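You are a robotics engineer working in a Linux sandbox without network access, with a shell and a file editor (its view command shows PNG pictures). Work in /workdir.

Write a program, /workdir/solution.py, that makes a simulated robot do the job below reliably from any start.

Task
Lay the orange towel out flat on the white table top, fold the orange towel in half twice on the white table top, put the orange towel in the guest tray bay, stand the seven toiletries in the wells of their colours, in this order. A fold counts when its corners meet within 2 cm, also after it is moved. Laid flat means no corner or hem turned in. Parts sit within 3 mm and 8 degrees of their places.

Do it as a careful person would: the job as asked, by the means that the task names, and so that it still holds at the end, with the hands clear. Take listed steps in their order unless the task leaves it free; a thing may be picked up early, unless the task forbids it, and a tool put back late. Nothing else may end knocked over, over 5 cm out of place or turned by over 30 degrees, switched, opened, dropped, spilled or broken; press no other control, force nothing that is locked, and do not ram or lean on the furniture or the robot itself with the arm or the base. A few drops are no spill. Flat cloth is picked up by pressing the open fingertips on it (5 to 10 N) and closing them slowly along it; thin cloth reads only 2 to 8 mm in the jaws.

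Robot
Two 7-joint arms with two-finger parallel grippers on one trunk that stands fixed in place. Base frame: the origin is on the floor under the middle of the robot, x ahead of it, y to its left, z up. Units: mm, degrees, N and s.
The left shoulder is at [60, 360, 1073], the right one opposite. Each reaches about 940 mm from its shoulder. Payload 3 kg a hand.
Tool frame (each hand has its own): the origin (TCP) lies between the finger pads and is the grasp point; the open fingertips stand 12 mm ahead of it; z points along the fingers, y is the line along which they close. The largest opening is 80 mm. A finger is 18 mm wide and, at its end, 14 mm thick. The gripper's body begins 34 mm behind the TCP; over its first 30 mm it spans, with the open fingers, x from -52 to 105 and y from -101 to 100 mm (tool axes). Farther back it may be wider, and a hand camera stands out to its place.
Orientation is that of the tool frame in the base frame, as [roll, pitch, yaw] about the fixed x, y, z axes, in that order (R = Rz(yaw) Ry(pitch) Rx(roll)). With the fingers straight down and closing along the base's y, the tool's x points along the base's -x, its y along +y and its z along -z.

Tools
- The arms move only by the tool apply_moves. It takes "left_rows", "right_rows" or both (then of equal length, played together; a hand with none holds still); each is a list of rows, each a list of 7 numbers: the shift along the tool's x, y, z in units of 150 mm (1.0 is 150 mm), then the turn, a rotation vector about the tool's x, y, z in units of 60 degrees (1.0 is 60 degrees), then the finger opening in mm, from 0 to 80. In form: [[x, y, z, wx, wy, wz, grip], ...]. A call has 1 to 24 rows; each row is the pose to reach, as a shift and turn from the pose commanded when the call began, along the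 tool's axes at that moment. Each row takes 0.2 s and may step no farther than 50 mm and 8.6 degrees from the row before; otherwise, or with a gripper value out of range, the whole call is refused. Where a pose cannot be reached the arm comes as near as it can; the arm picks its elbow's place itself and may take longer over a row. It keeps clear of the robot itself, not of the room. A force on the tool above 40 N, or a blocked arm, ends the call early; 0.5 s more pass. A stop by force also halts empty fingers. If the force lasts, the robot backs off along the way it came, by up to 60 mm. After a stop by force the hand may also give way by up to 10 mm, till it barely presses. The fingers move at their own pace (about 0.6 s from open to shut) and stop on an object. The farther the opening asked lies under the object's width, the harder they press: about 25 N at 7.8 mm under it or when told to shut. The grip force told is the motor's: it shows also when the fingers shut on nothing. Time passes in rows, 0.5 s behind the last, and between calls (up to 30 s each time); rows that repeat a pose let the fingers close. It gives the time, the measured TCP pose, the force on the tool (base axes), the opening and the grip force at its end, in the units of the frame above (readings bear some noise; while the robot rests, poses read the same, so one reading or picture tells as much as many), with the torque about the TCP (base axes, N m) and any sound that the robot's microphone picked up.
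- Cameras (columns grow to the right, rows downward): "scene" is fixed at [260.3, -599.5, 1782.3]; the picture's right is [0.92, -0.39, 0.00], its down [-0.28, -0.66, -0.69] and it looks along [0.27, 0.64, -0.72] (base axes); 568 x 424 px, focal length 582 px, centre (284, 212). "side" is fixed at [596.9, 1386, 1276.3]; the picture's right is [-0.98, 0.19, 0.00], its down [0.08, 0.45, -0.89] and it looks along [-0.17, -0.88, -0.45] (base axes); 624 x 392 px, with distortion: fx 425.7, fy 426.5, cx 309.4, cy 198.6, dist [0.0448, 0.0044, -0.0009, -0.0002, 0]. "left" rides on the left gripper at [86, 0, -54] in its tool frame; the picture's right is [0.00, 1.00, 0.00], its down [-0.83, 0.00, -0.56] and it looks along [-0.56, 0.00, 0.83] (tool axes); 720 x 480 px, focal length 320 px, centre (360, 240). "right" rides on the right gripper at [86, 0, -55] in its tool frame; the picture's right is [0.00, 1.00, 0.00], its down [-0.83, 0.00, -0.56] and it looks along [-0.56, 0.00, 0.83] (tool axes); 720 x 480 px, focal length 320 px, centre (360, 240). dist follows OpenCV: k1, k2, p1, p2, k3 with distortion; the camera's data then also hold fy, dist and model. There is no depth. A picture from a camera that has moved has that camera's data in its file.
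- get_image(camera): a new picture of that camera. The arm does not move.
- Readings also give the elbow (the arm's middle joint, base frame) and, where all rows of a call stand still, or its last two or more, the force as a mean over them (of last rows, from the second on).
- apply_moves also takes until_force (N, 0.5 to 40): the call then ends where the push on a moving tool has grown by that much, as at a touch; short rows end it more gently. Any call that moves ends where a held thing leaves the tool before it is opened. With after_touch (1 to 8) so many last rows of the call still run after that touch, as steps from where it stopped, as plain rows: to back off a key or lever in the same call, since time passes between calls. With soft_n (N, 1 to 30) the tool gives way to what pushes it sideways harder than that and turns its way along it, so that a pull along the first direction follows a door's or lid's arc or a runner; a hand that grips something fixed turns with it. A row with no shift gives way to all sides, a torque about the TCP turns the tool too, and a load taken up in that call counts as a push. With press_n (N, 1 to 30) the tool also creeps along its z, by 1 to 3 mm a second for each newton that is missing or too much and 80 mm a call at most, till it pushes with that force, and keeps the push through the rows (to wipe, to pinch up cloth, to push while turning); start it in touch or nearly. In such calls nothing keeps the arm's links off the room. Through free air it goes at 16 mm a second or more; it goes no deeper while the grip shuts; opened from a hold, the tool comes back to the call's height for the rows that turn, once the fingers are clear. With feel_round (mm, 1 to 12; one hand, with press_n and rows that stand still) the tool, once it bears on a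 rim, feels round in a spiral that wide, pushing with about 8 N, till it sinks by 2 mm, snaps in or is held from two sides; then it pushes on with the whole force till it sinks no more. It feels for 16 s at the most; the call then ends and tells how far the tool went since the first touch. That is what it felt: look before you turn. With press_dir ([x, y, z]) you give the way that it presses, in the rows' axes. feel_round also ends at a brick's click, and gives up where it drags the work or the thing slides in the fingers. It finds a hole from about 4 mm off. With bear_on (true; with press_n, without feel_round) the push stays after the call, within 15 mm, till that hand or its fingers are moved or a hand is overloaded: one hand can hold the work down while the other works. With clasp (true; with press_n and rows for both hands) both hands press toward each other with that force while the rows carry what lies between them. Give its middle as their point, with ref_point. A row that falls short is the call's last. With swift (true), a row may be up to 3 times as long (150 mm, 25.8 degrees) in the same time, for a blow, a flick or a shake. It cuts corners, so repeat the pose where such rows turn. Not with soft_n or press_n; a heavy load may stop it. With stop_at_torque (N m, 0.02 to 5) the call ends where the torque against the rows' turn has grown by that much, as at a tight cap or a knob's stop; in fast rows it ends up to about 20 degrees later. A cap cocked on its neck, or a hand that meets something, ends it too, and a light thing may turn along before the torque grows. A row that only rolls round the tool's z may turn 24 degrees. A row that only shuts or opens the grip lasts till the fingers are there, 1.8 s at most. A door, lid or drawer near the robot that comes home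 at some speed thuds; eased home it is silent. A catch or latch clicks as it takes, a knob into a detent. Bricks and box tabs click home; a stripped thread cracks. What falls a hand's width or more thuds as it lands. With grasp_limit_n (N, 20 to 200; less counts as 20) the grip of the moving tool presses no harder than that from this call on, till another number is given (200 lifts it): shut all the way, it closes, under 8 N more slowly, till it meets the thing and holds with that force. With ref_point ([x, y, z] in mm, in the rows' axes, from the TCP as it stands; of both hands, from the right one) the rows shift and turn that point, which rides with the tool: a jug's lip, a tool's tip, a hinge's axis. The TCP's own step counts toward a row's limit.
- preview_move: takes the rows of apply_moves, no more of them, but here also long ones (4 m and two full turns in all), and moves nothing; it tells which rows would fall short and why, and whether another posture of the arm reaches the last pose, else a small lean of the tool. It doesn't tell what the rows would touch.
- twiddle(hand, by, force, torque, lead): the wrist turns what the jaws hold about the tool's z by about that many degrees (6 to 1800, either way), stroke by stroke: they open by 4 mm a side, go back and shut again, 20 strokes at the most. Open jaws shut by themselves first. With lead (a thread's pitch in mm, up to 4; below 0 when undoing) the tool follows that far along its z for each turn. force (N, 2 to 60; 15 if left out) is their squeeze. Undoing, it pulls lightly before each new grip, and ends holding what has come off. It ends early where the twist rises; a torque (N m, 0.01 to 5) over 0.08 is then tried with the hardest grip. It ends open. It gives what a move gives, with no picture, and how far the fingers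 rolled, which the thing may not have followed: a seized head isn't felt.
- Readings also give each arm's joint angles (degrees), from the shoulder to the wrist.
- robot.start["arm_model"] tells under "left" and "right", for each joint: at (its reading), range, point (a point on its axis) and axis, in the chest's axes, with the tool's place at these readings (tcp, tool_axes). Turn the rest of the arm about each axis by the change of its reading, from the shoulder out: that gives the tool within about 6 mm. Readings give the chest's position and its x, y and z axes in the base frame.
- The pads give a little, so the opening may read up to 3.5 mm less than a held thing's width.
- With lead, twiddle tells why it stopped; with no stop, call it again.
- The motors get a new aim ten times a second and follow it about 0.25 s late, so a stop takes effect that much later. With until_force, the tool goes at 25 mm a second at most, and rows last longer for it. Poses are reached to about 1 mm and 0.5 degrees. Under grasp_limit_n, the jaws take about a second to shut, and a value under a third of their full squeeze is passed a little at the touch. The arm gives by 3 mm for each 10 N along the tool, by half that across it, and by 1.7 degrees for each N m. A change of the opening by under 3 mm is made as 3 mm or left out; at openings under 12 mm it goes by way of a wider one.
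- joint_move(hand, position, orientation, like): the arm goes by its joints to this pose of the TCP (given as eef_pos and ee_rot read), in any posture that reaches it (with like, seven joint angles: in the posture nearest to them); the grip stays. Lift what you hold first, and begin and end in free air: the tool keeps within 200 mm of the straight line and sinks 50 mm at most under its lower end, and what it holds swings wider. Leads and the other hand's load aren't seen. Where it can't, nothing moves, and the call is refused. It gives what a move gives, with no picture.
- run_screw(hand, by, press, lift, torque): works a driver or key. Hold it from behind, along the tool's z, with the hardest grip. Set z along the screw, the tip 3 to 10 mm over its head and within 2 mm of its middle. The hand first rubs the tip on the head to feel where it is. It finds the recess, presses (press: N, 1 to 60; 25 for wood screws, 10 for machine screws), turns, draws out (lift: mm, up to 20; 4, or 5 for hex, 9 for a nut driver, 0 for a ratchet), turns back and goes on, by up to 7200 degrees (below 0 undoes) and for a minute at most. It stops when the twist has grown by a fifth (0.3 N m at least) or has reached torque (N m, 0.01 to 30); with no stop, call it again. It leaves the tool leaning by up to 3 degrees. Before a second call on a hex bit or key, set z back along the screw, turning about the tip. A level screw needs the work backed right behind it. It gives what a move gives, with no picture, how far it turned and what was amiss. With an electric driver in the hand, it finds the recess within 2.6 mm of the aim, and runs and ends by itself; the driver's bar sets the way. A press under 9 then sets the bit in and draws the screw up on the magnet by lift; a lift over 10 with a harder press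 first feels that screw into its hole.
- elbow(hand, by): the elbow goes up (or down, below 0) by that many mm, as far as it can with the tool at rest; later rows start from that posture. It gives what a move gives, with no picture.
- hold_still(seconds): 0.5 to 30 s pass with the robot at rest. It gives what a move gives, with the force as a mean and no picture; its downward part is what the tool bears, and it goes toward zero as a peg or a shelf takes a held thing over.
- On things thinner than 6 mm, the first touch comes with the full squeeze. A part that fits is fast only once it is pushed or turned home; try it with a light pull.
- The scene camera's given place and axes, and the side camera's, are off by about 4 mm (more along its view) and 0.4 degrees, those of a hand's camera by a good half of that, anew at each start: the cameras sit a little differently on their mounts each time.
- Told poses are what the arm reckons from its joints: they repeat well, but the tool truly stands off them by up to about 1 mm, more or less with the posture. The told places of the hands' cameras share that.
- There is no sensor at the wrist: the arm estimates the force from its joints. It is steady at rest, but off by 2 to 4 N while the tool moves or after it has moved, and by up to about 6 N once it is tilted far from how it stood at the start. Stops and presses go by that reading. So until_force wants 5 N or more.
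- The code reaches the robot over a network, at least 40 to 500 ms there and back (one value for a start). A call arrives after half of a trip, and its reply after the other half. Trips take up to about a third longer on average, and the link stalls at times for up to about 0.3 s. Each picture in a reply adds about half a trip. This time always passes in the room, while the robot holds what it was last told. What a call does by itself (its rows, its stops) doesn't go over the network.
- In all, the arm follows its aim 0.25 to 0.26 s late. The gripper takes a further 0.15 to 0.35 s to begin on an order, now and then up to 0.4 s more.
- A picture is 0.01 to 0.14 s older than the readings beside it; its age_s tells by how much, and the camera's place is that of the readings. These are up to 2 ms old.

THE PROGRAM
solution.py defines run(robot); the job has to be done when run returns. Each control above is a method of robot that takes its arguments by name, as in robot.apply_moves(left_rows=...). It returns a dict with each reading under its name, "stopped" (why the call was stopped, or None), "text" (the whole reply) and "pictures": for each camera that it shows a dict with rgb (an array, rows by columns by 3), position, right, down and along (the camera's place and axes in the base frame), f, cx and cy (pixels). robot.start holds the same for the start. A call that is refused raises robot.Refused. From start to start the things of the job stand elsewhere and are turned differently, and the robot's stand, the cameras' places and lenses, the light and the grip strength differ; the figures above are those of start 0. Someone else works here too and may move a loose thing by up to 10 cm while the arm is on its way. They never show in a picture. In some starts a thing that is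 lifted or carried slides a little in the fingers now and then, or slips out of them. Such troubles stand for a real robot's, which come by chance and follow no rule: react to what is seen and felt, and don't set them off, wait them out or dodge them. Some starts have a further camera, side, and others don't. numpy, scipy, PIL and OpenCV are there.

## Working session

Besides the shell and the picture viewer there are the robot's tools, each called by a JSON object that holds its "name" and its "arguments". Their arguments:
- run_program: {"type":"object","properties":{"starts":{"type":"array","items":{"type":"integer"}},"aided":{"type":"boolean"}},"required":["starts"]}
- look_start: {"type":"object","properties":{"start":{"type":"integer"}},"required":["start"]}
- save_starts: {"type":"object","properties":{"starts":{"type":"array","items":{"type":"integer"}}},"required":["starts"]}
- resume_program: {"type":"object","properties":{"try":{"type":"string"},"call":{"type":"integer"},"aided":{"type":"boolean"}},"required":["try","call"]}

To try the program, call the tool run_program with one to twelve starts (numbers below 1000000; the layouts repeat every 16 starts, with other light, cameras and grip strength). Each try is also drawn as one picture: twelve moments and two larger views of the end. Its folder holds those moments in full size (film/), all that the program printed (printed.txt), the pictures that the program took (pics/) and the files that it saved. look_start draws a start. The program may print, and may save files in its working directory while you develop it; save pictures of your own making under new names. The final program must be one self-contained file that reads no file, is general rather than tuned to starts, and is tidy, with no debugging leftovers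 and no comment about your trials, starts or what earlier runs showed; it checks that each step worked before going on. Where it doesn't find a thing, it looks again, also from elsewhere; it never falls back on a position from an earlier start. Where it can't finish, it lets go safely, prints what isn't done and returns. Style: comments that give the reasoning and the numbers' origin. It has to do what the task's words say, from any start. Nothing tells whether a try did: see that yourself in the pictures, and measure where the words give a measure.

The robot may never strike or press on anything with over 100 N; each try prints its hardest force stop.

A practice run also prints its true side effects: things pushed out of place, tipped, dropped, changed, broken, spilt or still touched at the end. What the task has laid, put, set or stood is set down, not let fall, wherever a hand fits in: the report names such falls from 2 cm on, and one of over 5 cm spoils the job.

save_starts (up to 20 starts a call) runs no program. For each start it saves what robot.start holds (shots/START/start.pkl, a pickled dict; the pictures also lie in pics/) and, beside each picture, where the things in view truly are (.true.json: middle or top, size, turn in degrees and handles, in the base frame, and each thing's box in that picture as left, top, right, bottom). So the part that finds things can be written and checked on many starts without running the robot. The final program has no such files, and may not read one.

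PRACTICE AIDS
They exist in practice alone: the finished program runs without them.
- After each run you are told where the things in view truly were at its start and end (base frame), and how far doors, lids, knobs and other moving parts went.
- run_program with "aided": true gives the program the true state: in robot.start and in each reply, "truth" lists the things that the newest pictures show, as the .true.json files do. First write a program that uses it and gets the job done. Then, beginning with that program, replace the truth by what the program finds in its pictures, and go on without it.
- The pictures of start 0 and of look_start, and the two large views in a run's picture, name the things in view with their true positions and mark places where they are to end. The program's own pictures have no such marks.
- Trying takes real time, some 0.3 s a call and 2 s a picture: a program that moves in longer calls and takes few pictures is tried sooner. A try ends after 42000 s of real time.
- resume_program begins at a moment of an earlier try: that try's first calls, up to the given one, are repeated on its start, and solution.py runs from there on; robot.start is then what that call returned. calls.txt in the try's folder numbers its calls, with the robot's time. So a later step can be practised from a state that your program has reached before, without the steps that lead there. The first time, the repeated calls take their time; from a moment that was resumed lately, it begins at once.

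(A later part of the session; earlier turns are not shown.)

```bash
cd /workdir && cat p/e_bottles.py | head -420
```

```text
# ---------------------------------------------------------------- standing the bottles in their wells

PITCHES = (0, 12, -15, 22, -25, 30)     # of the hand, at which its camera sees a held bottle's foot
STEEP_PITCHES = (35, -35, 40, -45, -55, -62, -70)     # good enough for moving a bottle to an easier spot
LYING_PITCH = 20        # the most at which the camera still clears the table when the TCP is at a lying bottle
SKIM = 22               # a carried bottle's height over what is under it: room to slide a little, but no long fall


class Stocker:
    """Stands the toiletries in their wells."""

    def __init__(self, room):
        self.room, self.arms = room, room.arms
        self.hand = self.bottle = self.pitch = None     # bottle is None unless one is in the fingers
        self.hang = self.sweep = 0.     # how far the held bottle reaches from the TCP, downward and sideways
        self.width = 0.                 # between the fingers
        self.righters = HANDS           # the hands that may have the room to stand a lying bottle up
        self.efforts = {}

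    # ---- choosing poses

    @staticmethod
    def hold_height(bottle):
        """The pads take the body at its shoulder, so that the hand, 34 higher, clears the seated neighbours."""
        return 44 if bottle.shoulder == bottle.height else max(bottle.shoulder - 6, 58)

    def above(self, pose, by, grip=None):
        """The pose raised; near the wall, a hand that leans toward it also backs off along its fingers."""
        pose = lifted(pose, by, grip)
        if pose[0] > self.arms.free_x:
            pose[0] -= by * max(np.tan(np.radians(pose[4])), 0)
        return pose

    def best_pose(self, hand, bottle, point, pitch, spare, obstacles, yaws=None, hang=0):
        """(cost, pose) of the best yaw for holding a bottle at a point; `spare` is the opening beyond its width."""
        best, middle = (np.inf, None), middle_yaw(hand, point)
        for yaw in wrap(np.arange(0, 360, 10.) if yaws is None else np.array(yaws), middle):
            pose = pitched(point, yaw, pitch, 2 * bottle.radius + spare)
            cost = abs(wrap(yaw)) / 30          # the wrist is most at ease with the camera on the robot's side
            way = [self.above(pose, by) for by in (0, 30, 60, 95)]
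            if cost >= best[0] or abs(yaw - middle) > 145 or not all(in_reach(hand, p) for p in way):
                continue
            room = min(self.room.clearance(p, obstacles) for p in way)
            cost += 2 * max(.7 * min(spare, 20) - room, 0)
            if hang:        # nothing should stand between the camera and the foot when it is over its well
                foot = point - (hang - WELL_DEPTH - 10) * UP
                sight = point + axes(pose) @ CAMERA - foot
                share = np.clip((obstacles - foot) @ sight / (sight @ sight), 0, 1)
                cost += max(13 - np.linalg.norm(obstacles - foot - np.outer(share, sight), axis=1).min(), 0)
            if room > 2 and cost < best[0]:
                best = cost, pose
        return best

    def take_pose(self, hand, name, pitch):
        room, bottle = self.room, BOTTLES[name]
        foot, axis = room.loose[name]
        if axis[2] > .5:
            return self.best_pose(hand, bottle, foot + self.hold_height(bottle) * UP, pitch, 20, room.obstacles(name))
        # A lying bottle is held just under its shoulder, and high enough for the fingertips to clear the floor.
        # If it is only to be laid elsewhere, it may also be held near its foot, either way round, and askew:
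        # the closing fingers then swing it into line.
        holds = [(0, 0, bottle.shoulder - 10)] if pitch == LYING_PITCH else itertools.product(
            (0, 25, -25, 50, -50), (0, 180), (bottle.shoulder - 10, 16))
        best, obstacles = (np.inf, None), room.obstacles(name)
        for skew, turn, along in holds:
            c, s = heading(abs(skew))
            spare = min(2 * bottle.radius * (1 / c - 1) + 18 * s / c + 16, 80 - 2 * bottle.radius)      # 18: a finger's width
            point = foot + along * axis + max(16.5 - bottle.radius, 0) * UP
            cost, pose = self.best_pose(hand, bottle, point, pitch, spare, obstacles, [bearing(-axis) + skew + turn])
            best = min(best, (cost + abs(skew) / 2, pose), key=CHEAPEST)
        return best

    def put_pose(self, hand, name, pitch, obstacles):
        hang = self.hold_height(BOTTLES[name])
        return self.best_pose(hand, BOTTLES[name], self.room.tray.seat(name) + hang * UP, pitch, 10, obstacles, hang=hang)

    def effort(self, name, seated):
        """How awkward it is to reach this bottle's well between the seated ones."""
        tray = self.room.tray
        near = frozenset(n for n in seated if abs(tray.order.index(n) - tray.order.index(name)) < 3)
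        if (name, near) not in self.efforts:
            bodies = np.vstack([BOTTLES[n].body(tray.seat(n)) for n in near] + [np.zeros(3)])
            self.efforts[name, near] = min(100, *(
                abs(pitch) / 2 + abs(tray.well(name)[1] - SHOULDER[hand][1]) / 60 + self.put_pose(hand, name, pitch, bodies)[0]
                for pitch in PITCHES for hand in HANDS))
        return self.efforts[name, near]

    def harm(self, name):
        """How much this bottle, once seated, would be in the way at the empty wells."""
        seated = self.room.seated
        return sum(max(self.effort(other, seated | {name}) - self.effort(other, seated) - 6, 0)
                   for other in BOTTLES.keys() - seated - {name})

    def choose(self, handicaps):
        """(name, hand, pitch) of the standing bottle that is easiest to take straight to its well, or None."""
        room, best = self.room, (np.inf, None)
        harms = {name: self.harm(name) for name in BOTTLES.keys() - room.seated}
        names = [name for name, (_, axis) in room.loose.items() if axis[2] > .5 and harms[name] == min(harms.values())]
        for pitch, name, hand in itertools.product(PITCHES, names, HANDS):
            across = abs(room.loose[name][0][1] - SHOULDER[hand][1]) + abs(room.tray.well(name)[1] - SHOULDER[hand][1])
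            cost = abs(pitch) / 2 + across / 100 + handicaps[name, hand, pitch]
            if handicaps[name, hand, pitch] >= 20:
                continue
            if cost < best[0]:
                cost += self.take_pose(hand, name, pitch)[0]
            if cost < best[0]:
                cost += self.put_pose(hand, name, pitch, room.obstacles(name))[0]
            if cost < best[0]:
                best = cost, (name, hand, pitch)
        return best[1]

    # ---- moving

    def travel(self, hand, pose):
        """Up, across and down to a pose, drawing back from the wall while the hand turns."""
        arms = self.arms
        arms.unwind(hand)
        arms.make_room(hand, pose)
        over = self.above(pose, max(TRAVEL - pose[2], 0))
        turned = over.copy()
        turned[0] = min(over[0], arms.free_x)
        if not in_reach(hand, turned):
            turned[4:6] = least_lean(hand, turned)
        self.carry(hand, *arms.withdrawn(hand), turned, over, pose, pose)

    def carry(self, hand, *way, **options):
        arms, bottle = self.arms, self.bottle
        if arms.go(hand, *way, least_gap=bottle and self.width - 3, **options) != 'slipped':
            return
        self.width, self.hang = arms.gap(hand), bottle.height + 8
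        if self.width < bottle.cap:     # otherwise the fingers have caught it again by its cap
            self.room.upset.add(bottle.name)
            self.let_go(80)
        raise Trouble('a bottle slipped in the fingers')

    def low_way(self, goal):
        """Poses that take the held bottle to the goal round the other things rather than high over them."""
        arms, room, start = self.arms, self.room, self.arms.pose[self.hand]
        # How low hand and bottle reach within each distance of the TCP, whatever their yaw.
        corners = hand_corners(lifted(start, 0, 2 * self.bottle.radius)) - start[:3]
        shape = np.linspace(corners[:, :, None], corners[:, None], 6).reshape(-1, 3)
        shape = np.vstack([shape, [self.sweep, 0, -self.hang]])
        distances = np.arange(0, 330., 5)
        lowest = np.array([shape[np.hypot(*shape[:, :2].T) + 14 > d, 2].min(initial=500) for d in distances])
        places = room.places(12, 0)
        xy, floor = places[..., :2].reshape(-1, 2), places[..., 2].ravel()
        things = np.vstack([room.obstacles(), raised(xy, np.maximum(floor, Tray.RIM))[floor > TABLE]])
        height = np.full(len(xy), TABLE + self.hang)
        for thing in things:
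            height = np.maximum(height, thing[2] - np.interp(np.hypot(*(xy - thing[:2]).T), distances, lowest))
        # Height costs; so do the limits of the arm's reach, and places where a fallen bottle would be hard to get.
        own, other = (np.linalg.norm(xy - SHOULDER[hand][:2], axis=1) for hand in (self.hand, OTHER[self.hand]))
        shift = 3.6 * abs(self.pitch)       # of the wrist
        cramped = np.maximum(np.maximum(np.abs(own - 540) - 230, 310 - other) + shift, 0)
        space = np.minimum.reduce([spatial.cKDTree(things[:, :2]).query(xy)[0], xy[:, 0] - room.near,
                                   xy[:, 1] - room.right, room.left - xy[:, 1], room.far - 100 - xy[:, 0]])
        cost = 1 + (height - TABLE - self.hang) / 20 + np.maximum(80 - space, 0) / 25 + cramped / 8
        pairs = spatial.cKDTree(xy).query_pairs(28, output_type='ndarray').T
        graph = sparse.coo_matrix((cost[pairs].sum(0) * np.linalg.norm(xy[pairs[0]] - xy[pairs[1]], axis=1), pairs),
                                  shape=(len(xy),) * 2)
        back = self.above(start, 60)
        first, last = (np.linalg.norm(xy - pose[:2], axis=1).argmin() for pose in (back, goal))
        toward = sparse.csgraph.dijkstra(graph, False, last, True)[1]
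        path = [first]
        while path[-1] != last:
            path.append(toward[path[-1]])
        path = [first] + path + [last]
        points = raised(np.vstack([start[:2], xy[path[1:-1]], goal[:2]]), ndimage.maximum_filter1d(height[path], 3) + SKIM)
        # The hand turns along the way, but not beside the wall or where the arm is cramped.
        turning = np.cumsum((points[:, 0] < arms.free_x + 25) / (1 + cramped[path]) + 1e-6)
        yaws = start[3] + (goal[3] - start[3]) * (turning - turning[0]) / (turning[-1] - turning[0])
        way = np.array([pitched(point, yaw, self.pitch, 2 * self.bottle.radius) for point, yaw in zip(points, yaws)])
        # Now that its yaw is known, the hand can often pass lower.
        zs = []
        for pose in way:
            under = np.linalg.norm(things[:, :2] - pose[:2], axis=1) < self.sweep + 16
            tries = np.arange(things[under, 2].max(initial=TABLE) + self.hang + SKIM, pose[2], 5)
            zs.append(next((z for z in tries if room.clearance(lifted(pose, z - pose[2]), things) > 20), pose[2]))
        way[:, 2], way[:, 6] = np.minimum(ndimage.maximum_filter1d(zs, 3), way[:, 2]), 0
        return [*way, lifted(goal, way[-1, 2] - goal[2], 0)]

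    def bring(self, goal):
        self.arms.make_room(self.hand, goal)
        way = self.low_way(goal)
        self.carry(self.hand, *way, way[-1], step=28)

    def take(self, name, hand, pitch):
        """Grasps a bottle after a last look at it; returns its foot and axis as seen then."""
        arms, room, bottle = self.arms, self.room, BOTTLES[name]
        take = self.take_pose(hand, name, pitch)[1]
        for _ in range(5):
            if take is None:
                raise Trouble(f'no clear way to grasp the {name} bottle')
            rise = room.floor(take[:2]) + 120 - take[2]     # the fingertips stay 20 over the tallest bottle
            self.travel(hand, self.above(take, rise, 80))
            room.confirm(arms.picture(hand), name)
            planned, take = take, self.take_pose(hand, name, pitch)[1]
            if take is None or norm(take[:3] - planned[:3]) > 12 or abs(take[3] - planned[3]) > 35:
                continue
            arms.go(hand, *[self.above(take, rise)] * 2)
            if not arms.go(hand, self.above(take, 25), take, step=10, until_force=6):
                break
            arms.go(hand, self.above(take, rise), step=20)
        else:
            raise Trouble(f'the {name} bottle keeps moving')
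        arms.go(hand, dict(grip=0))
        foot, axis = room.loose.pop(name)
        self.hand, self.bottle, self.pitch = hand, bottle, pitch
        self.hang, self.width = arms.measured(hand)[2] - foot[2] + bottle.radius * (1 - axis[2]), arms.gap(hand)
        self.sweep = bottle.radius if axis[2] > .5 else bottle.height - 10
        if abs(self.width - 2 * bottle.radius + 1) > 3.5:
            room.upset.add(name)
            self.let_go()
            raise Trouble(f'the fingers missed the {name} bottle')
        return foot, axis

    def let_go(self, opening=None):
        opening, self.bottle = opening or 2 * self.bottle.radius + 10, None
        self.arms.sync(self.hand)
        here = self.arms.pose[self.hand]
        self.arms.go(self.hand, lifted(here, 1), lifted(here, 1, opening))
        self.arms.go(self.hand, *[self.above(here, by, opening) for by in (1, 15, 50, 90)], step=25)

    def lower(self, pose, step=3):
        """Goes down to a pose or till the bottle touches; returns how much higher the hand stayed.

        The force reading drifts while the arm moves, so a stop counts only if a second push gets no farther.
        """
        short = np.inf
        while short > 7:
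            self.carry(self.hand, lifted(pose, 0, 0), step=step, until_force=5)
            before, short = short, self.arms.measured(self.hand)[2] - pose[2]
            if short > before - 4:
                break
        return short

    # ---- the wells

    def foot_offset(self, play=2.5):
        """How far the held bottle's foot must go to be over its well; also corrects the tray's place.

        A foot that has slid down looks like one that is nearer to the camera, so only `play` of that is believed.
        """
        arms, room, bottle = self.arms, self.room, self.bottle
        picture, expected = arms.picture(self.hand), arms.measured(self.hand)[:3] - self.hang * UP
        foot, match = bottle.held_foot(picture, expected)
        ignore = room.unhidden(picture)
        picture.cover(ignore, np.vstack([bottle.body(foot), bottle.body(expected + 30 * UP)]), 3)
        foot = expected + unit(foot - expected) * min(norm(foot - expected), play)
        tray = room.tray.refined(picture, 8, bottle.name, ignore)
        log('   foot', foot - expected, match, 'well', tray.well(bottle.name), tray.well(bottle.name) - room.tray.well(bottle.name), tray.match)
        if tray.match < .25 or match < .25 or norm(tray.centre - room.tray.centre) > 10:
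            raise Trouble('the tray has been moved, or the bottle hangs askew')
        if tray.match > .5:
            room.tray = tray
        return room.tray.well(bottle.name) - foot[:2]

    def insert(self):
        """Lowers the held bottle into its well, which has only 1 mm of play all round."""
        arms, room, hand, name = self.arms, self.room, self.hand, self.bottle.name
        put = self.put_pose(hand, name, self.pitch, room.obstacles())[1]
        if put is None:
            raise Trouble(f'no clear way to the {name} well')
        put[2], put[6] = Tray.FLOOR + self.hang, 0
        self.bring(put)
        if arms.pose[hand][2] > put[2] + WELL_DEPTH + 25:     # the well must be seen before going down between bottles
            self.foot_offset()
            put[:2] = room.tray.well(name)
        doubts, play = 0, 2.5
        for hop in [np.zeros(2)] * 2 + list(ring(1.6, 4)):
            # The foot's edge is told from the well's best when it is about 14 over the rim.
            short = self.lower(lifted(put, WELL_DEPTH + 14), 5) + WELL_DEPTH + 14
            if short < WELL_DEPTH + 17:
                self.carry(hand, lifted(put, WELL_DEPTH + 14))
                put[:2] += self.foot_offset(play) + hop
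                self.carry(hand, *[lifted(put, WELL_DEPTH + 14)] * 2)
                short = self.lower(put)
            if 7 < short < 15:      # cocked in the well's mouth: rock it
                self.carry(hand, *[arms.pose[hand] + [*shift, 0, 0, 0, 0, 0] for shift in (*ring(1.5, 6), (0, 0))])
                short = self.lower(put)
            log('   short', short)
            # The bottle may have slid in the fingers; a depth that repeats is the well's floor.
            doubts += short < 15
            if short < 7 or doubts > 1:
                self.let_go()
                room.seated.add(name)
                return
            if short > 15:          # on the rim, which tells how low the foot truly hangs
                self.hang, play = self.hang + short - WELL_DEPTH, 10
                put[2] = Tray.FLOOR + self.hang
            self.carry(hand, lifted(arms.pose[hand], 8), lifted(put, WELL_DEPTH + 14))
        raise Trouble(f'the {name} bottle did not go into its well')

    # ---- the table

    def free_pose(self, hand, name, pitch, hang, near, most=8):
        """A pose, costing `most` at most, that stands a bottle on a free spot of the table; or None.

        Once the towel is out of the way, the spot must also suit a hand that can reach the bottle's well.
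        """
        room, bottle, obstacles = self.room, BOTTLES[name], self.room.obstacles(name)
        holds = [(other, lean) for lean in PITCHES for other in HANDS
                 if room.site is None and self.put_pose(other, name, lean, obstacles)[0] < 25]
        for spot in room.free_spots(near):
            cost, pose = self.best_pose(hand, bottle, spot + hang * UP, pitch, 20, obstacles)
            onward = (self.best_pose(other, bottle, pose[:3], lean, 20, obstacles)[0] < 8 for other, lean in holds)
            if cost < most and (not holds or any(onward)):
                return pose
        return None

    def set_down(self):
        """Stands the held bottle on a free spot of the table."""
        name, here = self.bottle.name, self.arms.pose[self.hand][:2]
        for most in (8, 30):
            pose = self.free_pose(self.hand, name, self.pitch, self.hang, here, most)
            if pose is not None:
                self.bring(pose)
                break
        else:
            pose = lifted(self.arms.pose[self.hand], self.room.floor(here) + self.hang - self.arms.pose[self.hand][2])
        self.lower(lifted(pose, -26))
        self.let_go()
        self.room.loose[name] = raised(pose[:2], self.room.floor(pose[:2])), UP

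    def shift(self, names):
        """Moves one of these standing bottles to a free spot; returns its name."""
        for most, pitch, name, hand in itertools.product((8, 30), PITCHES + STEEP_PITCHES, names, HANDS):
            foot, hang = self.room.loose[name][0], self.hold_height(BOTTLES[name])
            if self.take_pose(hand, name, pitch)[0] < 25 and self.free_pose(hand, name, pitch, hang, foot[:2], most) is not None:
                self.take(name, hand, pitch)
                self.set_down()
                return name
        raise Trouble('no bottle can be moved aside')

    def righting(self, spot, along, obstacles):
        """Poses that turn the held, lying bottle upright over a spot, its foot just clear of the table; or None.

        It is a quarter turn about the closing line, with the hand coming from the side. The squat jar rights
        itself from less, and the hand needs that room.
        """
        angles = np.linspace(0, 86 if along > 45 else 70, 7)
        heights = np.maximum(heading(angles).T @ [self.bottle.radius, along] + 12, self.hang + 15)
        for yaw in (70, -70, 90, -90, 110, -110):
            way = [pitched(spot + height * UP, yaw, self.pitch - angle, 0) for angle, height in zip(angles, heights)]
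            rest = [lifted(way[-1], by, 2 * self.bottle.radius + 16) for by in (along - heights[-1], 90)]
            if (abs(yaw - middle_yaw(self.hand, spot)) < 145
                    and all(in_reach(self.hand, pose) and self.room.clearance(pose, obstacles) > 4 for pose in way + rest)
                    and self.arms.can_follow(self.hand, *self.low_way(way[0]), *way, *rest)):
                return way
        return None

    def handier(self, spot, along, cap_ahead, obstacles):
        """As righting, to lay the bottle down again so that it can be taken for righting, also if it rolls a little."""
        bottle = self.bottle
        for yaw in sorted(np.arange(-135, 136, 15) + middle_yaw(self.hand, spot), key=abs):
            axis = raised(heading(yaw) * cap_ahead, 0)
            point, grasps = spot + self.hang * UP, bearing(-axis) + np.array([[0], [-20], [20]])
            onward = point + (bottle.shoulder - 10 - along) * axis
            cost, pose = self.best_pose(self.hand, bottle, point, self.pitch, 16, obstacles, [yaw])
            if cost < 20 and any(all(self.best_pose(hand, bottle, onward, LYING_PITCH, 16, obstacles, yaws)[0] < 6
                                     for yaws in grasps) for hand in self.righters):
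                return [lifted(pose, 12, 0)]
        return None

    def stand_up(self, name):
        """Stands a lying bottle on its foot; if it lies awkwardly for that, lays it handier for the next time."""
        arms, room, bottle = self.arms, self.room, BOTTLES[name]
        middle = room.loose[name][0] + room.loose[name][1] * bottle.height / 2
        hands = sorted(HANDS, key=lambda hand: abs(middle[1] - SHOULDER[hand][1]))
        # Cap and foot are told apart best from straight above.
        room.confirm(arms.look(hands[0], middle[:2], 250), name, (1, -1))
        cost, pitch, hand = min((self.take_pose(hand, name, pitch)[0] + 15 * (pitch != LYING_PITCH) + abs(pitch) / 10
                                 + 3 * hands.index(hand), pitch, hand) for pitch in (LYING_PITCH, 18, 0, -20, -40) for hand in HANDS
                                if pitch != LYING_PITCH or hand in self.righters)
        if cost == np.inf:
            raise Trouble(f'the lying {name} bottle cannot be grasped')
        log('   lying grasp', cost, pitch, hand, self.take_pose(hand, name, pitch)[1])
        foot, axis = self.take(name, hand, pitch)
        held, obstacles = arms.pose[hand], room.obstacles()
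        along, cap_ahead = (held[:3] - foot) @ axis, np.sign(heading(held[3]) @ axis[:2])
        spots = [spot for spot in room.free_spots(held[:2]) if np.linalg.norm(obstacles - spot, axis=1).min() > self.sweep + 10]
        way = next(filter(None, (self.righting(spot, along, obstacles) for spot in spots if pitch == LYING_PITCH)), None)
        upright = way is not None
        if not upright:
            self.righters = (OTHER[hand],) if pitch == LYING_PITCH else HANDS
            way = next(filter(None, (self.handier(spot, along, cap_ahead, obstacles) for spot in spots)), [lifted(held, 12)])
        self.bring(way[0])
        self.carry(hand, *way, step=20)
        self.lower(lifted(way[-1], -22))
        self.let_go(2 * bottle.radius + 16)
        spot, axis = raised(way[-1][:2], room.floor(way[-1][:2])), raised(heading(way[-1][3]) * cap_ahead, 0)
        room.loose[name] = (spot, UP) if upright else (spot + bottle.radius * UP - along * axis, axis)

    def recover(self):
        """After a step has failed: puts down what is held, and makes sure of the tray and of what is in it."""
        try:
            if self.bottle:
                self.set_down()
        except Trouble:
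            self.arms.unwind(self.hand, always=True)
            raise
        try:
            self.room.check_wells()
        except Trouble:
            self.room.find_tray()
            self.room.check_wells()

    def run(self):
        room, shifted, handicaps, failed = self.room, set(), collections.Counter(), False
        for _ in range(30):
            choice = None
            try:
                if failed:
                    self.recover()
                    failed = False
                if len(room.seated) == len(BOTTLES):
                    room.check_wells()
                    if len(room.seated) == len(BOTTLES):
```

```bash
cd /workdir && sed -n 405,444p p/e_bottles.py; cat p/c_room.py p/d_outline.py
```

```text
            self.room.check_wells()
        except Trouble:
            self.room.find_tray()
            self.room.check_wells()

    def run(self):
        room, shifted, handicaps, failed = self.room, set(), collections.Counter(), False
        for _ in range(30):
            choice = None
            try:
                if failed:
                    self.recover()
                    failed = False
                if len(room.seated) == len(BOTTLES):
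                    room.check_wells()
                    if len(room.seated) == len(BOTTLES):
                        return
                if BOTTLES.keys() - room.seated - room.loose.keys():
                    room.scan()
                choice = self.choose(handicaps)
                lying = [name for name, (_, axis) in room.loose.items() if axis[2] < .5]
                log('choice', choice, lying)
                if choice:
                    self.take(*choice)
                    self.insert()
                elif any(handicaps[name] < 14 for name in lying):
                    choice = min(lying, key=handicaps.__getitem__)
                    self.stand_up(choice)
                elif room.loose.keys() - shifted - set(lying):
                    shifted.add(self.shift(room.loose.keys() - shifted - set(lying)))
                else:
                    room.upset, room.mirages, room.loose = set(BOTTLES), [], {}
                    room.check_wells()
                    shifted.clear()
                    handicaps.clear()
            except Trouble as trouble:
                log('TROUBLE', trouble)
                failed = True
                handicaps[choice] += 7
        raise Trouble('these toiletries are not in their wells: ' + ', '.join(sorted(BOTTLES.keys() - room.seated)))

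# ---------------------------------------------------------------- the room

# The hand behind its fingers as boxes in the tool frame: body, the box on its back, camera, wrist.
HAND_BOXES = [((-32, 32), (-102, 102), (-105, -34)), ((-53, -30), (-40, 40), (-100, -34)),
              ((30, 120), (-24, 24), (-100, -40)), ((-55, 55), (-55, 55), (-270, -100))]
WALL_FITTINGS = 75.     # how far the rail and the hand towel on it stand out from the wall


def hand_corners(pose):
    """The corners of each of the hand's boxes, fingers last."""
    return np.array([box_corners(box) for box in HAND_BOXES + finger_boxes(pose[6])]) @ axes(pose).T + pose[:3]


class Room:
    """What is known of the table, the tray and the bottles, kept up to date from the pictures."""

    def __init__(self, arms):
        self.arms = arms
        self.loose = {}         # name -> (foot, axis) of the bottles that are not in their wells
        self.cloth = np.zeros((0, 3))       # points on the towel while it is on the table
        self.site = None        # the near right corner of the place kept free for laying out the towel
        self.bay_top = Tray.FLOOR
        self.upset = set()      # names of the bottles that may have fallen over
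        self.mirages = []       # places where a closer look showed no lying bottle after all
        self.seated = set()     # names of the bottles that are in their wells
        self.tray = self.near = self.far = self.left = self.right = None
        self.bare_wall = np.array([])       # values of y at which nothing hangs on the wall

    def survey(self):
        """Finds the tray, the table's edges and the bottles."""
        arms, pictures = self.arms, []
        for x, y, height in ((420, 280, 480), (480, 200, 520), (400, 480, 520)):
            arms.move({hand: [arms.viewpoint((x, y * SIDE[hand]), height, 12)] * 2 for hand in HANDS})
            pictures += [arms.picture(hand) for hand in HANDS]
            self.tray = next(filter(None, map(Tray.find, pictures)), None)
            if self.tray is None:
                continue
            # The search for each edge starts on the table, just outside the tray.
            low, high = self.tray.outline().min(0), self.tray.outline().max(0)
            self.near = table_edge(pictures, 0, self.tray.centre[0], -1, (high[1] + 30, high[1] + 600))
            self.left = table_edge(pictures, 1, high[1] + 50, 1, (low[0], high[0] + 200))
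            self.right = table_edge(pictures, 1, low[1] - 25, -1, (low[0], high[0] + 200))
            if None not in (self.near, self.left, self.right):
                break
        else:
            raise Trouble('the tray or the edges of the table were not found')
        pictures += self.scan()
        self.far = table_edge(pictures, 0, high[0] + 50, 1, (self.right + 30, self.left - 30))
        if self.far is None:
            raise Trouble('the far edge of the table was not found')
        arms.free_x = self.far - 230
        # The hand towel hangs down to about the bottles' caps; where it isn't seen to be absent, it counts as there.
        ys = np.arange(self.right - 100, self.left + 100, 10.)
        strip = grid(ys, TABLE + np.arange(100, 160., 10), self.far - WALL_FITTINGS + 10)[..., [2, 0, 1]]
        seen = sum(p.sample(p.clear, strip).sum(1) for p in pictures)
        blue = sum(p.sample(p.clear * p.colour('pale blue'), strip).sum(1) for p in pictures)
        self.bare_wall = ys[ndimage.binary_erosion((seen > 1.5) & (blue < .25 * seen), iterations=3)]

    def find_tray(self):
        """Looks for the tray again, where it was and then round about."""
        for shift in ((0, 0), (0, -120), (0, 120), (100, 0)):
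            x, y = self.tray.centre + shift
            tray = Tray.find(self.arms.look('right' if y < 60 else 'left', (max(x - 110, 380), y), 480, 12))
            if tray is not None:
                self.tray = tray
                return
        raise Trouble('the tray was not found')

    def scan(self):
        """Looks along the table for the bottles, from more places while one is in doubt. Returns the pictures."""
        pictures, best = [], {}
        x = min(self.near + 215, 560)
        views = [(x, self.right + along, 330, 35) for along in (170, 390, 610)]
        views += [(x - 70, self.right + along, 400, 8) for along in (230, 520)]
        views += [(x + 50, self.right + along, 300, 25) for along in (500, 280, 80)] + [(x - 20, self.right + 850, 420, 20)]
        for x, y, height, pitch in views:
            if len(pictures) >= 3 and all(name in best and best[name][2] > .65 for name in BOTTLES.keys() - self.seated):
                break
            pictures.append(self.arms.look('right' if y < 60 else 'left', (x, y), height, pitch))
            for name, sighting in self.sightings(pictures[-1]).items():
                best[name] = max(sighting, best.get(name, sighting), key=SCORE)
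        # A place known from close by is better than a sighting from afar, unless the bottle has moved.
        for name, (foot, axis, score) in best.items():
            if name not in self.loose or score > .65 and norm(foot - self.loose[name][0]) > 20:
                self.loose[name] = foot, axis
        return pictures

    def floor(self, xy):
        """The height of what a bottle would rest on: table, tray, or the towel in the bay."""
        uv = self.tray.local(xy)
        in_bay = np.all(np.abs(uv - Tray.BAY) < Tray.BAY_HALF, axis=-1)
        return np.where(in_bay, self.bay_top, np.where(np.all(np.abs(uv) < Tray.HALF, axis=-1), Tray.RIM, TABLE))

    def places(self, step, margin=10):
        """A grid of points on the table and the tray."""
        far = self.far or self.near + 700
        xy = grid(np.arange(self.near + margin, far - margin, step), np.arange(self.right + margin, self.left - margin, step), 0)
        return raised(xy[..., :2], self.floor(xy[..., :2]))

    def crowds(self, xy, site, margin=0):
        """Whether a bottle here is in the way of the towel, laid out from this site, or of the hands that work on it."""
        x, y = (xy - site + [-margin, margin]).T
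        beyond, beside = np.abs(self.tray.local(xy) - Tray.BAY - [0, 14]).T - margin    # from where it is let go in the bay
        return (x < WIDTH + 60) & (y > -140) | (x < WIDTH + 135) & (y > -60) | (beyond < 250) & (beside < 68)

    def free_spots(self, near):
        """Places on the table with room for the hand all round, the nearest first."""
        spots = self.places(30, 90).reshape(-1, 3)
        spots = spots[np.any(np.abs(self.tray.local(spots[:, :2])) > Tray.HALF + 60, axis=1) & (spots[:, 0] < self.far - 120)]
        if self.site is not None:
            spots = spots[~self.crowds(spots[:, :2], self.site, 20)]
        crowd = np.linalg.norm(spots[:, None, :2] - self.obstacles()[::5, :2], axis=-1).min(1)
        return spots[np.argsort(np.linalg.norm(spots[:, :2] - near, axis=1) + 8 * np.maximum(110 - crowd, 0)
                                + 3 * np.maximum(spots[:, 0] - self.far + 170, 0))]

    def unhidden(self, picture):
        """A mask that leaves out the seated bottles."""
        mask = np.ones_like(picture.clear)
        for name in self.seated:
            picture.cover(mask, BOTTLES[name].body(self.tray.seat(name)), 2)
        return mask

    def sightings(self, picture):
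        """Name -> (foot, axis, score) of the loose bottles that the picture shows, standing or lying."""
        places, found, ignore = self.places(3).reshape(-1, 3), {}, self.unhidden(picture)
        for index in range(7):
            picture.cover(ignore, self.tray.patch(index).reshape(-1, 3), 0)
        for name in sorted(BOTTLES.keys() - self.seated, key='white'.__eq__):
            bottle, mask = BOTTLES[name], ignore.copy()
            best = bottle.find(picture, places, UP, mask)
            if name == 'white' and best[2] < .75:       # the labels of the others are white too, but fit less well
                for other, (foot, axis, _) in found.items():
                    picture.cover(mask, BOTTLES[other].body(foot, axis), 0)
                best = bottle.find(picture, places, UP, mask)
            if best[2] < .8 and name in self.upset:
                real = np.all([np.linalg.norm(places - place, axis=1) > 60 for place in self.mirages + [0]], axis=0)
                best = max(best, bottle.find_lying(picture, places[real], mask), key=SCORE)
            if best[2] > (.54 if best[1][2] > .5 else .48):
                found[name] = best
        return found

    def confirm(self, picture, name, ways=(1,)):
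        """Corrects the places of the bottles from a close picture, which must show the named one as it was."""
        foot, axis = self.loose.pop(name)
        seen = {other: sighting[:2] for other, sighting in self.sightings(picture).items() if sighting[2] > .62}
        self.loose.update({other: place for other, place in seen.items() if place[1][2] > .5 or other == name})
        stands = name in seen and seen[name][1][2] > .5
        if axis[2] < .5 and not stands:
            *place, score = BOTTLES[name].fit_lying(picture, foot, axis, ways)
            log('   lying', *place, score)
            if score > .55 or score > .45 and name not in seen:
                self.loose[name] = tuple(place)
                return
            self.mirages.append(foot + axis * BOTTLES[name].height / 2)
        if axis[2] < .5 or not stands:
            self.upset.add(name)
            raise Trouble(f'the {name} bottle is not where it was')

    def check_wells(self):
        """Finds out which bottles stand in their wells, from beside the row, where a wrong height would show."""
        spot = self.tray.point([0, Tray.WELL + 85])
        picture = self.arms.look('right', spot, 320, 0, easy_yaw('right', spot, self.tray.angle + 90))
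        tray = self.tray.refined(picture, 6, ignore=self.unhidden(picture))
        if tray.match < .35:
            raise Trouble('the tray is not where it was')
        self.tray, self.seated = tray, set()
        for name, bottle in BOTTLES.items():
            seat = tray.seat(name)
            feet = grid(*(seat[:2, None] + np.arange(-12, 13, 2.)), seat[2]).reshape(-1, 3)
            foot, _, score = bottle.find(picture, feet, span=(WELL_DEPTH + 10, 99))
            log('   well', name, foot - seat, score)
            if score > .4 and norm(foot - seat) < 4:
                self.seated.add(name)
                self.loose.pop(name, None)

    def obstacles(self, without=None, cloth=True):
        """Points on all the bottles but one, on the tray's rim and on the towel."""
        bodies = [BOTTLES[name].body(*place) for name, place in self.loose.items() if name != without]
        bodies += [BOTTLES[name].body(self.tray.seat(name)) for name in self.seated]
        corners = self.tray.point((Tray.HALF - 4) * [[1, 1], [1, -1], [-1, -1], [-1, 1]])
        rim = raised(np.linspace(corners, np.roll(corners, 1, axis=0), 25).reshape(-1, 2), Tray.RIM)
        return np.vstack(bodies + [rim] + [self.cloth] * cloth)

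    def clearance(self, pose, obstacles):
        """The least distance of the hand from the obstacles, the wall, the tray and, but for the fingers, the table."""
        turn, boxes = axes(pose), np.array(HAND_BOXES + finger_boxes(pose[6]), float)
        local = ((obstacles - pose[:3]) @ turn)[:, None]
        outside = np.maximum(boxes[..., 0] - local, local - boxes[..., 1])
        gap = np.min(np.linalg.norm(np.maximum(outside, 0), axis=-1) + np.minimum(outside.max(-1), 0))
        corners = hand_corners(pose)
        x, y, z = corners.reshape(-1, 3).T
        wall = self.far - x - np.where(z > TABLE + 280, WALL_FITTINGS, 8)
        # The hand towel hangs free, so it may be brushed where a bottle stands right under it.
        hung = (z > TABLE + 85) & (np.abs(y[:, None] - np.append(self.bare_wall, np.inf)).min(1) > 6)
        soft = np.where(hung, (self.far - x - WALL_FITTINGS + 28) / 2, np.inf)
        body = corners[:len(HAND_BOXES)].reshape(-1, 3)
        over_tray = np.all(np.abs(self.tray.local(body[:, :2])) < Tray.HALF + 25, axis=1)
        height = body[:, 2] - np.where(over_tray, max(Tray.RIM, self.bay_top), TABLE)
        return min(gap, wall.min(), soft.min(), height.min())

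# ---------------------------------------------------------------- the towel as seen from above

# `sides` point along the outline and `inward` between them; `bend` is how far the outline strays from the sides.
Corner = collections.namedtuple('Corner', 'point angle sides inward bend')


class Outline:
    """The towel in one picture, drawn on a level plane with a 1 mm grid."""

    def __init__(self, picture, room, z=TABLE + LAYER):
        self.origin = np.array([room.near - 40, room.right])
        points = grid(np.arange(self.origin[0], room.far), np.arange(room.right, room.left + 10), z)
        self.rgb, seen = picture.sample(picture.rgb, points), picture.sample(picture.clear, points) > .99
        orange = ndimage.binary_opening((picture.sample(picture.colour('towel'), points) > .5) & seen, iterations=2)
        self.mask = ndimage.binary_fill_holes(largest(orange))
        self.area = self.mask.sum() / (WIDTH * LENGTH)      # as a share of the flat towel's
        if self.area < .02:
            raise Trouble('the towel is not in view')
        self.points = points[self.mask][:, :2]
        self.centre = self.points.mean(0)
        self.unseen = ndimage.binary_dilation(~seen, iterations=4)
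        self.whole = not np.any(self.mask & self.unseen)
        # The contour runs anticlockwise in steps of 1 mm.
        line = max(cv2.findContours(self.mask.astype(np.uint8), cv2.RETR_EXTERNAL, cv2.CHAIN_APPROX_NONE)[0], key=len)
        line = ndimage.gaussian_filter1d(line[:, 0, ::-1].astype(float), 1.2, axis=0, mode='wrap')
        line = line if cv2.contourArea(line.astype(np.float32), True) > 0 else line[::-1]
        run = np.cumsum(np.linalg.norm(line - np.roll(line, 1, axis=0), axis=1))
        self.contour = self.origin + np.stack([np.interp(np.arange(run[-1]), run, v, period=run[-1]) for v in line.T], 1)
        self.corners = [corner for corner in self.find_corners() if corner.point[0] > room.near and corner.point[1] < room.left]

    def at(self, image, xy):
        return ndimage.map_coordinates(image, np.moveaxis(xy - self.origin, -1, 0), order=1, mode='nearest')

    def find_corners(self, arm=32):
        back, ahead = (np.roll(self.contour, by, axis=0) - self.contour for by in (arm, -arm))
        angles = (bearing(back.T) - bearing(ahead.T)) % 360
        corners = []
        for i in np.nonzero((angles == ndimage.minimum_filter1d(angles, 41, mode='wrap')) & (angles < 130))[0]:
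            if self.at(self.unseen, self.contour[i:i + 1])[0]:
                continue
            # Blur rounds the tip, so the corner is taken where its two sides would meet.
            sides = [self.contour.take(i + way * np.arange(6, arm + 6), axis=0, mode='wrap') for way in (-1, 1)]
            a, b = (unit(side[-8:].mean(0) - side[:8].mean(0)) for side in sides)
            bend = max(np.ptp(side @ normal(u)) for side, u in zip(sides, (a, b)))
            point = np.linalg.lstsq([normal(a), normal(b)], [sides[0].mean(0) @ normal(a), sides[1].mean(0) @ normal(b)])[0]
            if norm(point - self.contour[i]) > 6:
                point, bend = self.contour[i], bend + 3
            corners.append(Corner(point, (bearing(a) - bearing(b)) % 360, (a, b), unit(a + b), bend))
        return corners

    def edge(self, start, end):
        """The share of the way between two points along which a hem or its shadow shows."""
        along = unit(end - start)
        offsets = grid(np.arange(20, norm(end - start) - 20), np.arange(-30, 31.), 0)
        light = self.at(self.rgb[..., 0] + self.rgb[..., 2], start + offsets[..., :2] @ np.array([along, normal(along)]))
        steps = np.abs(ndimage.gaussian_filter(np.log(light + .02), (5, 1.2), order=(0, 1)))[::4]
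        best = np.zeros(steps.shape[1])
        for row in np.minimum(steps / .03, 1):      # the best path that strays by 1 mm in 4 at most
            best = ndimage.maximum_filter1d(best, 3) + row
        return best.max() / len(steps)
```

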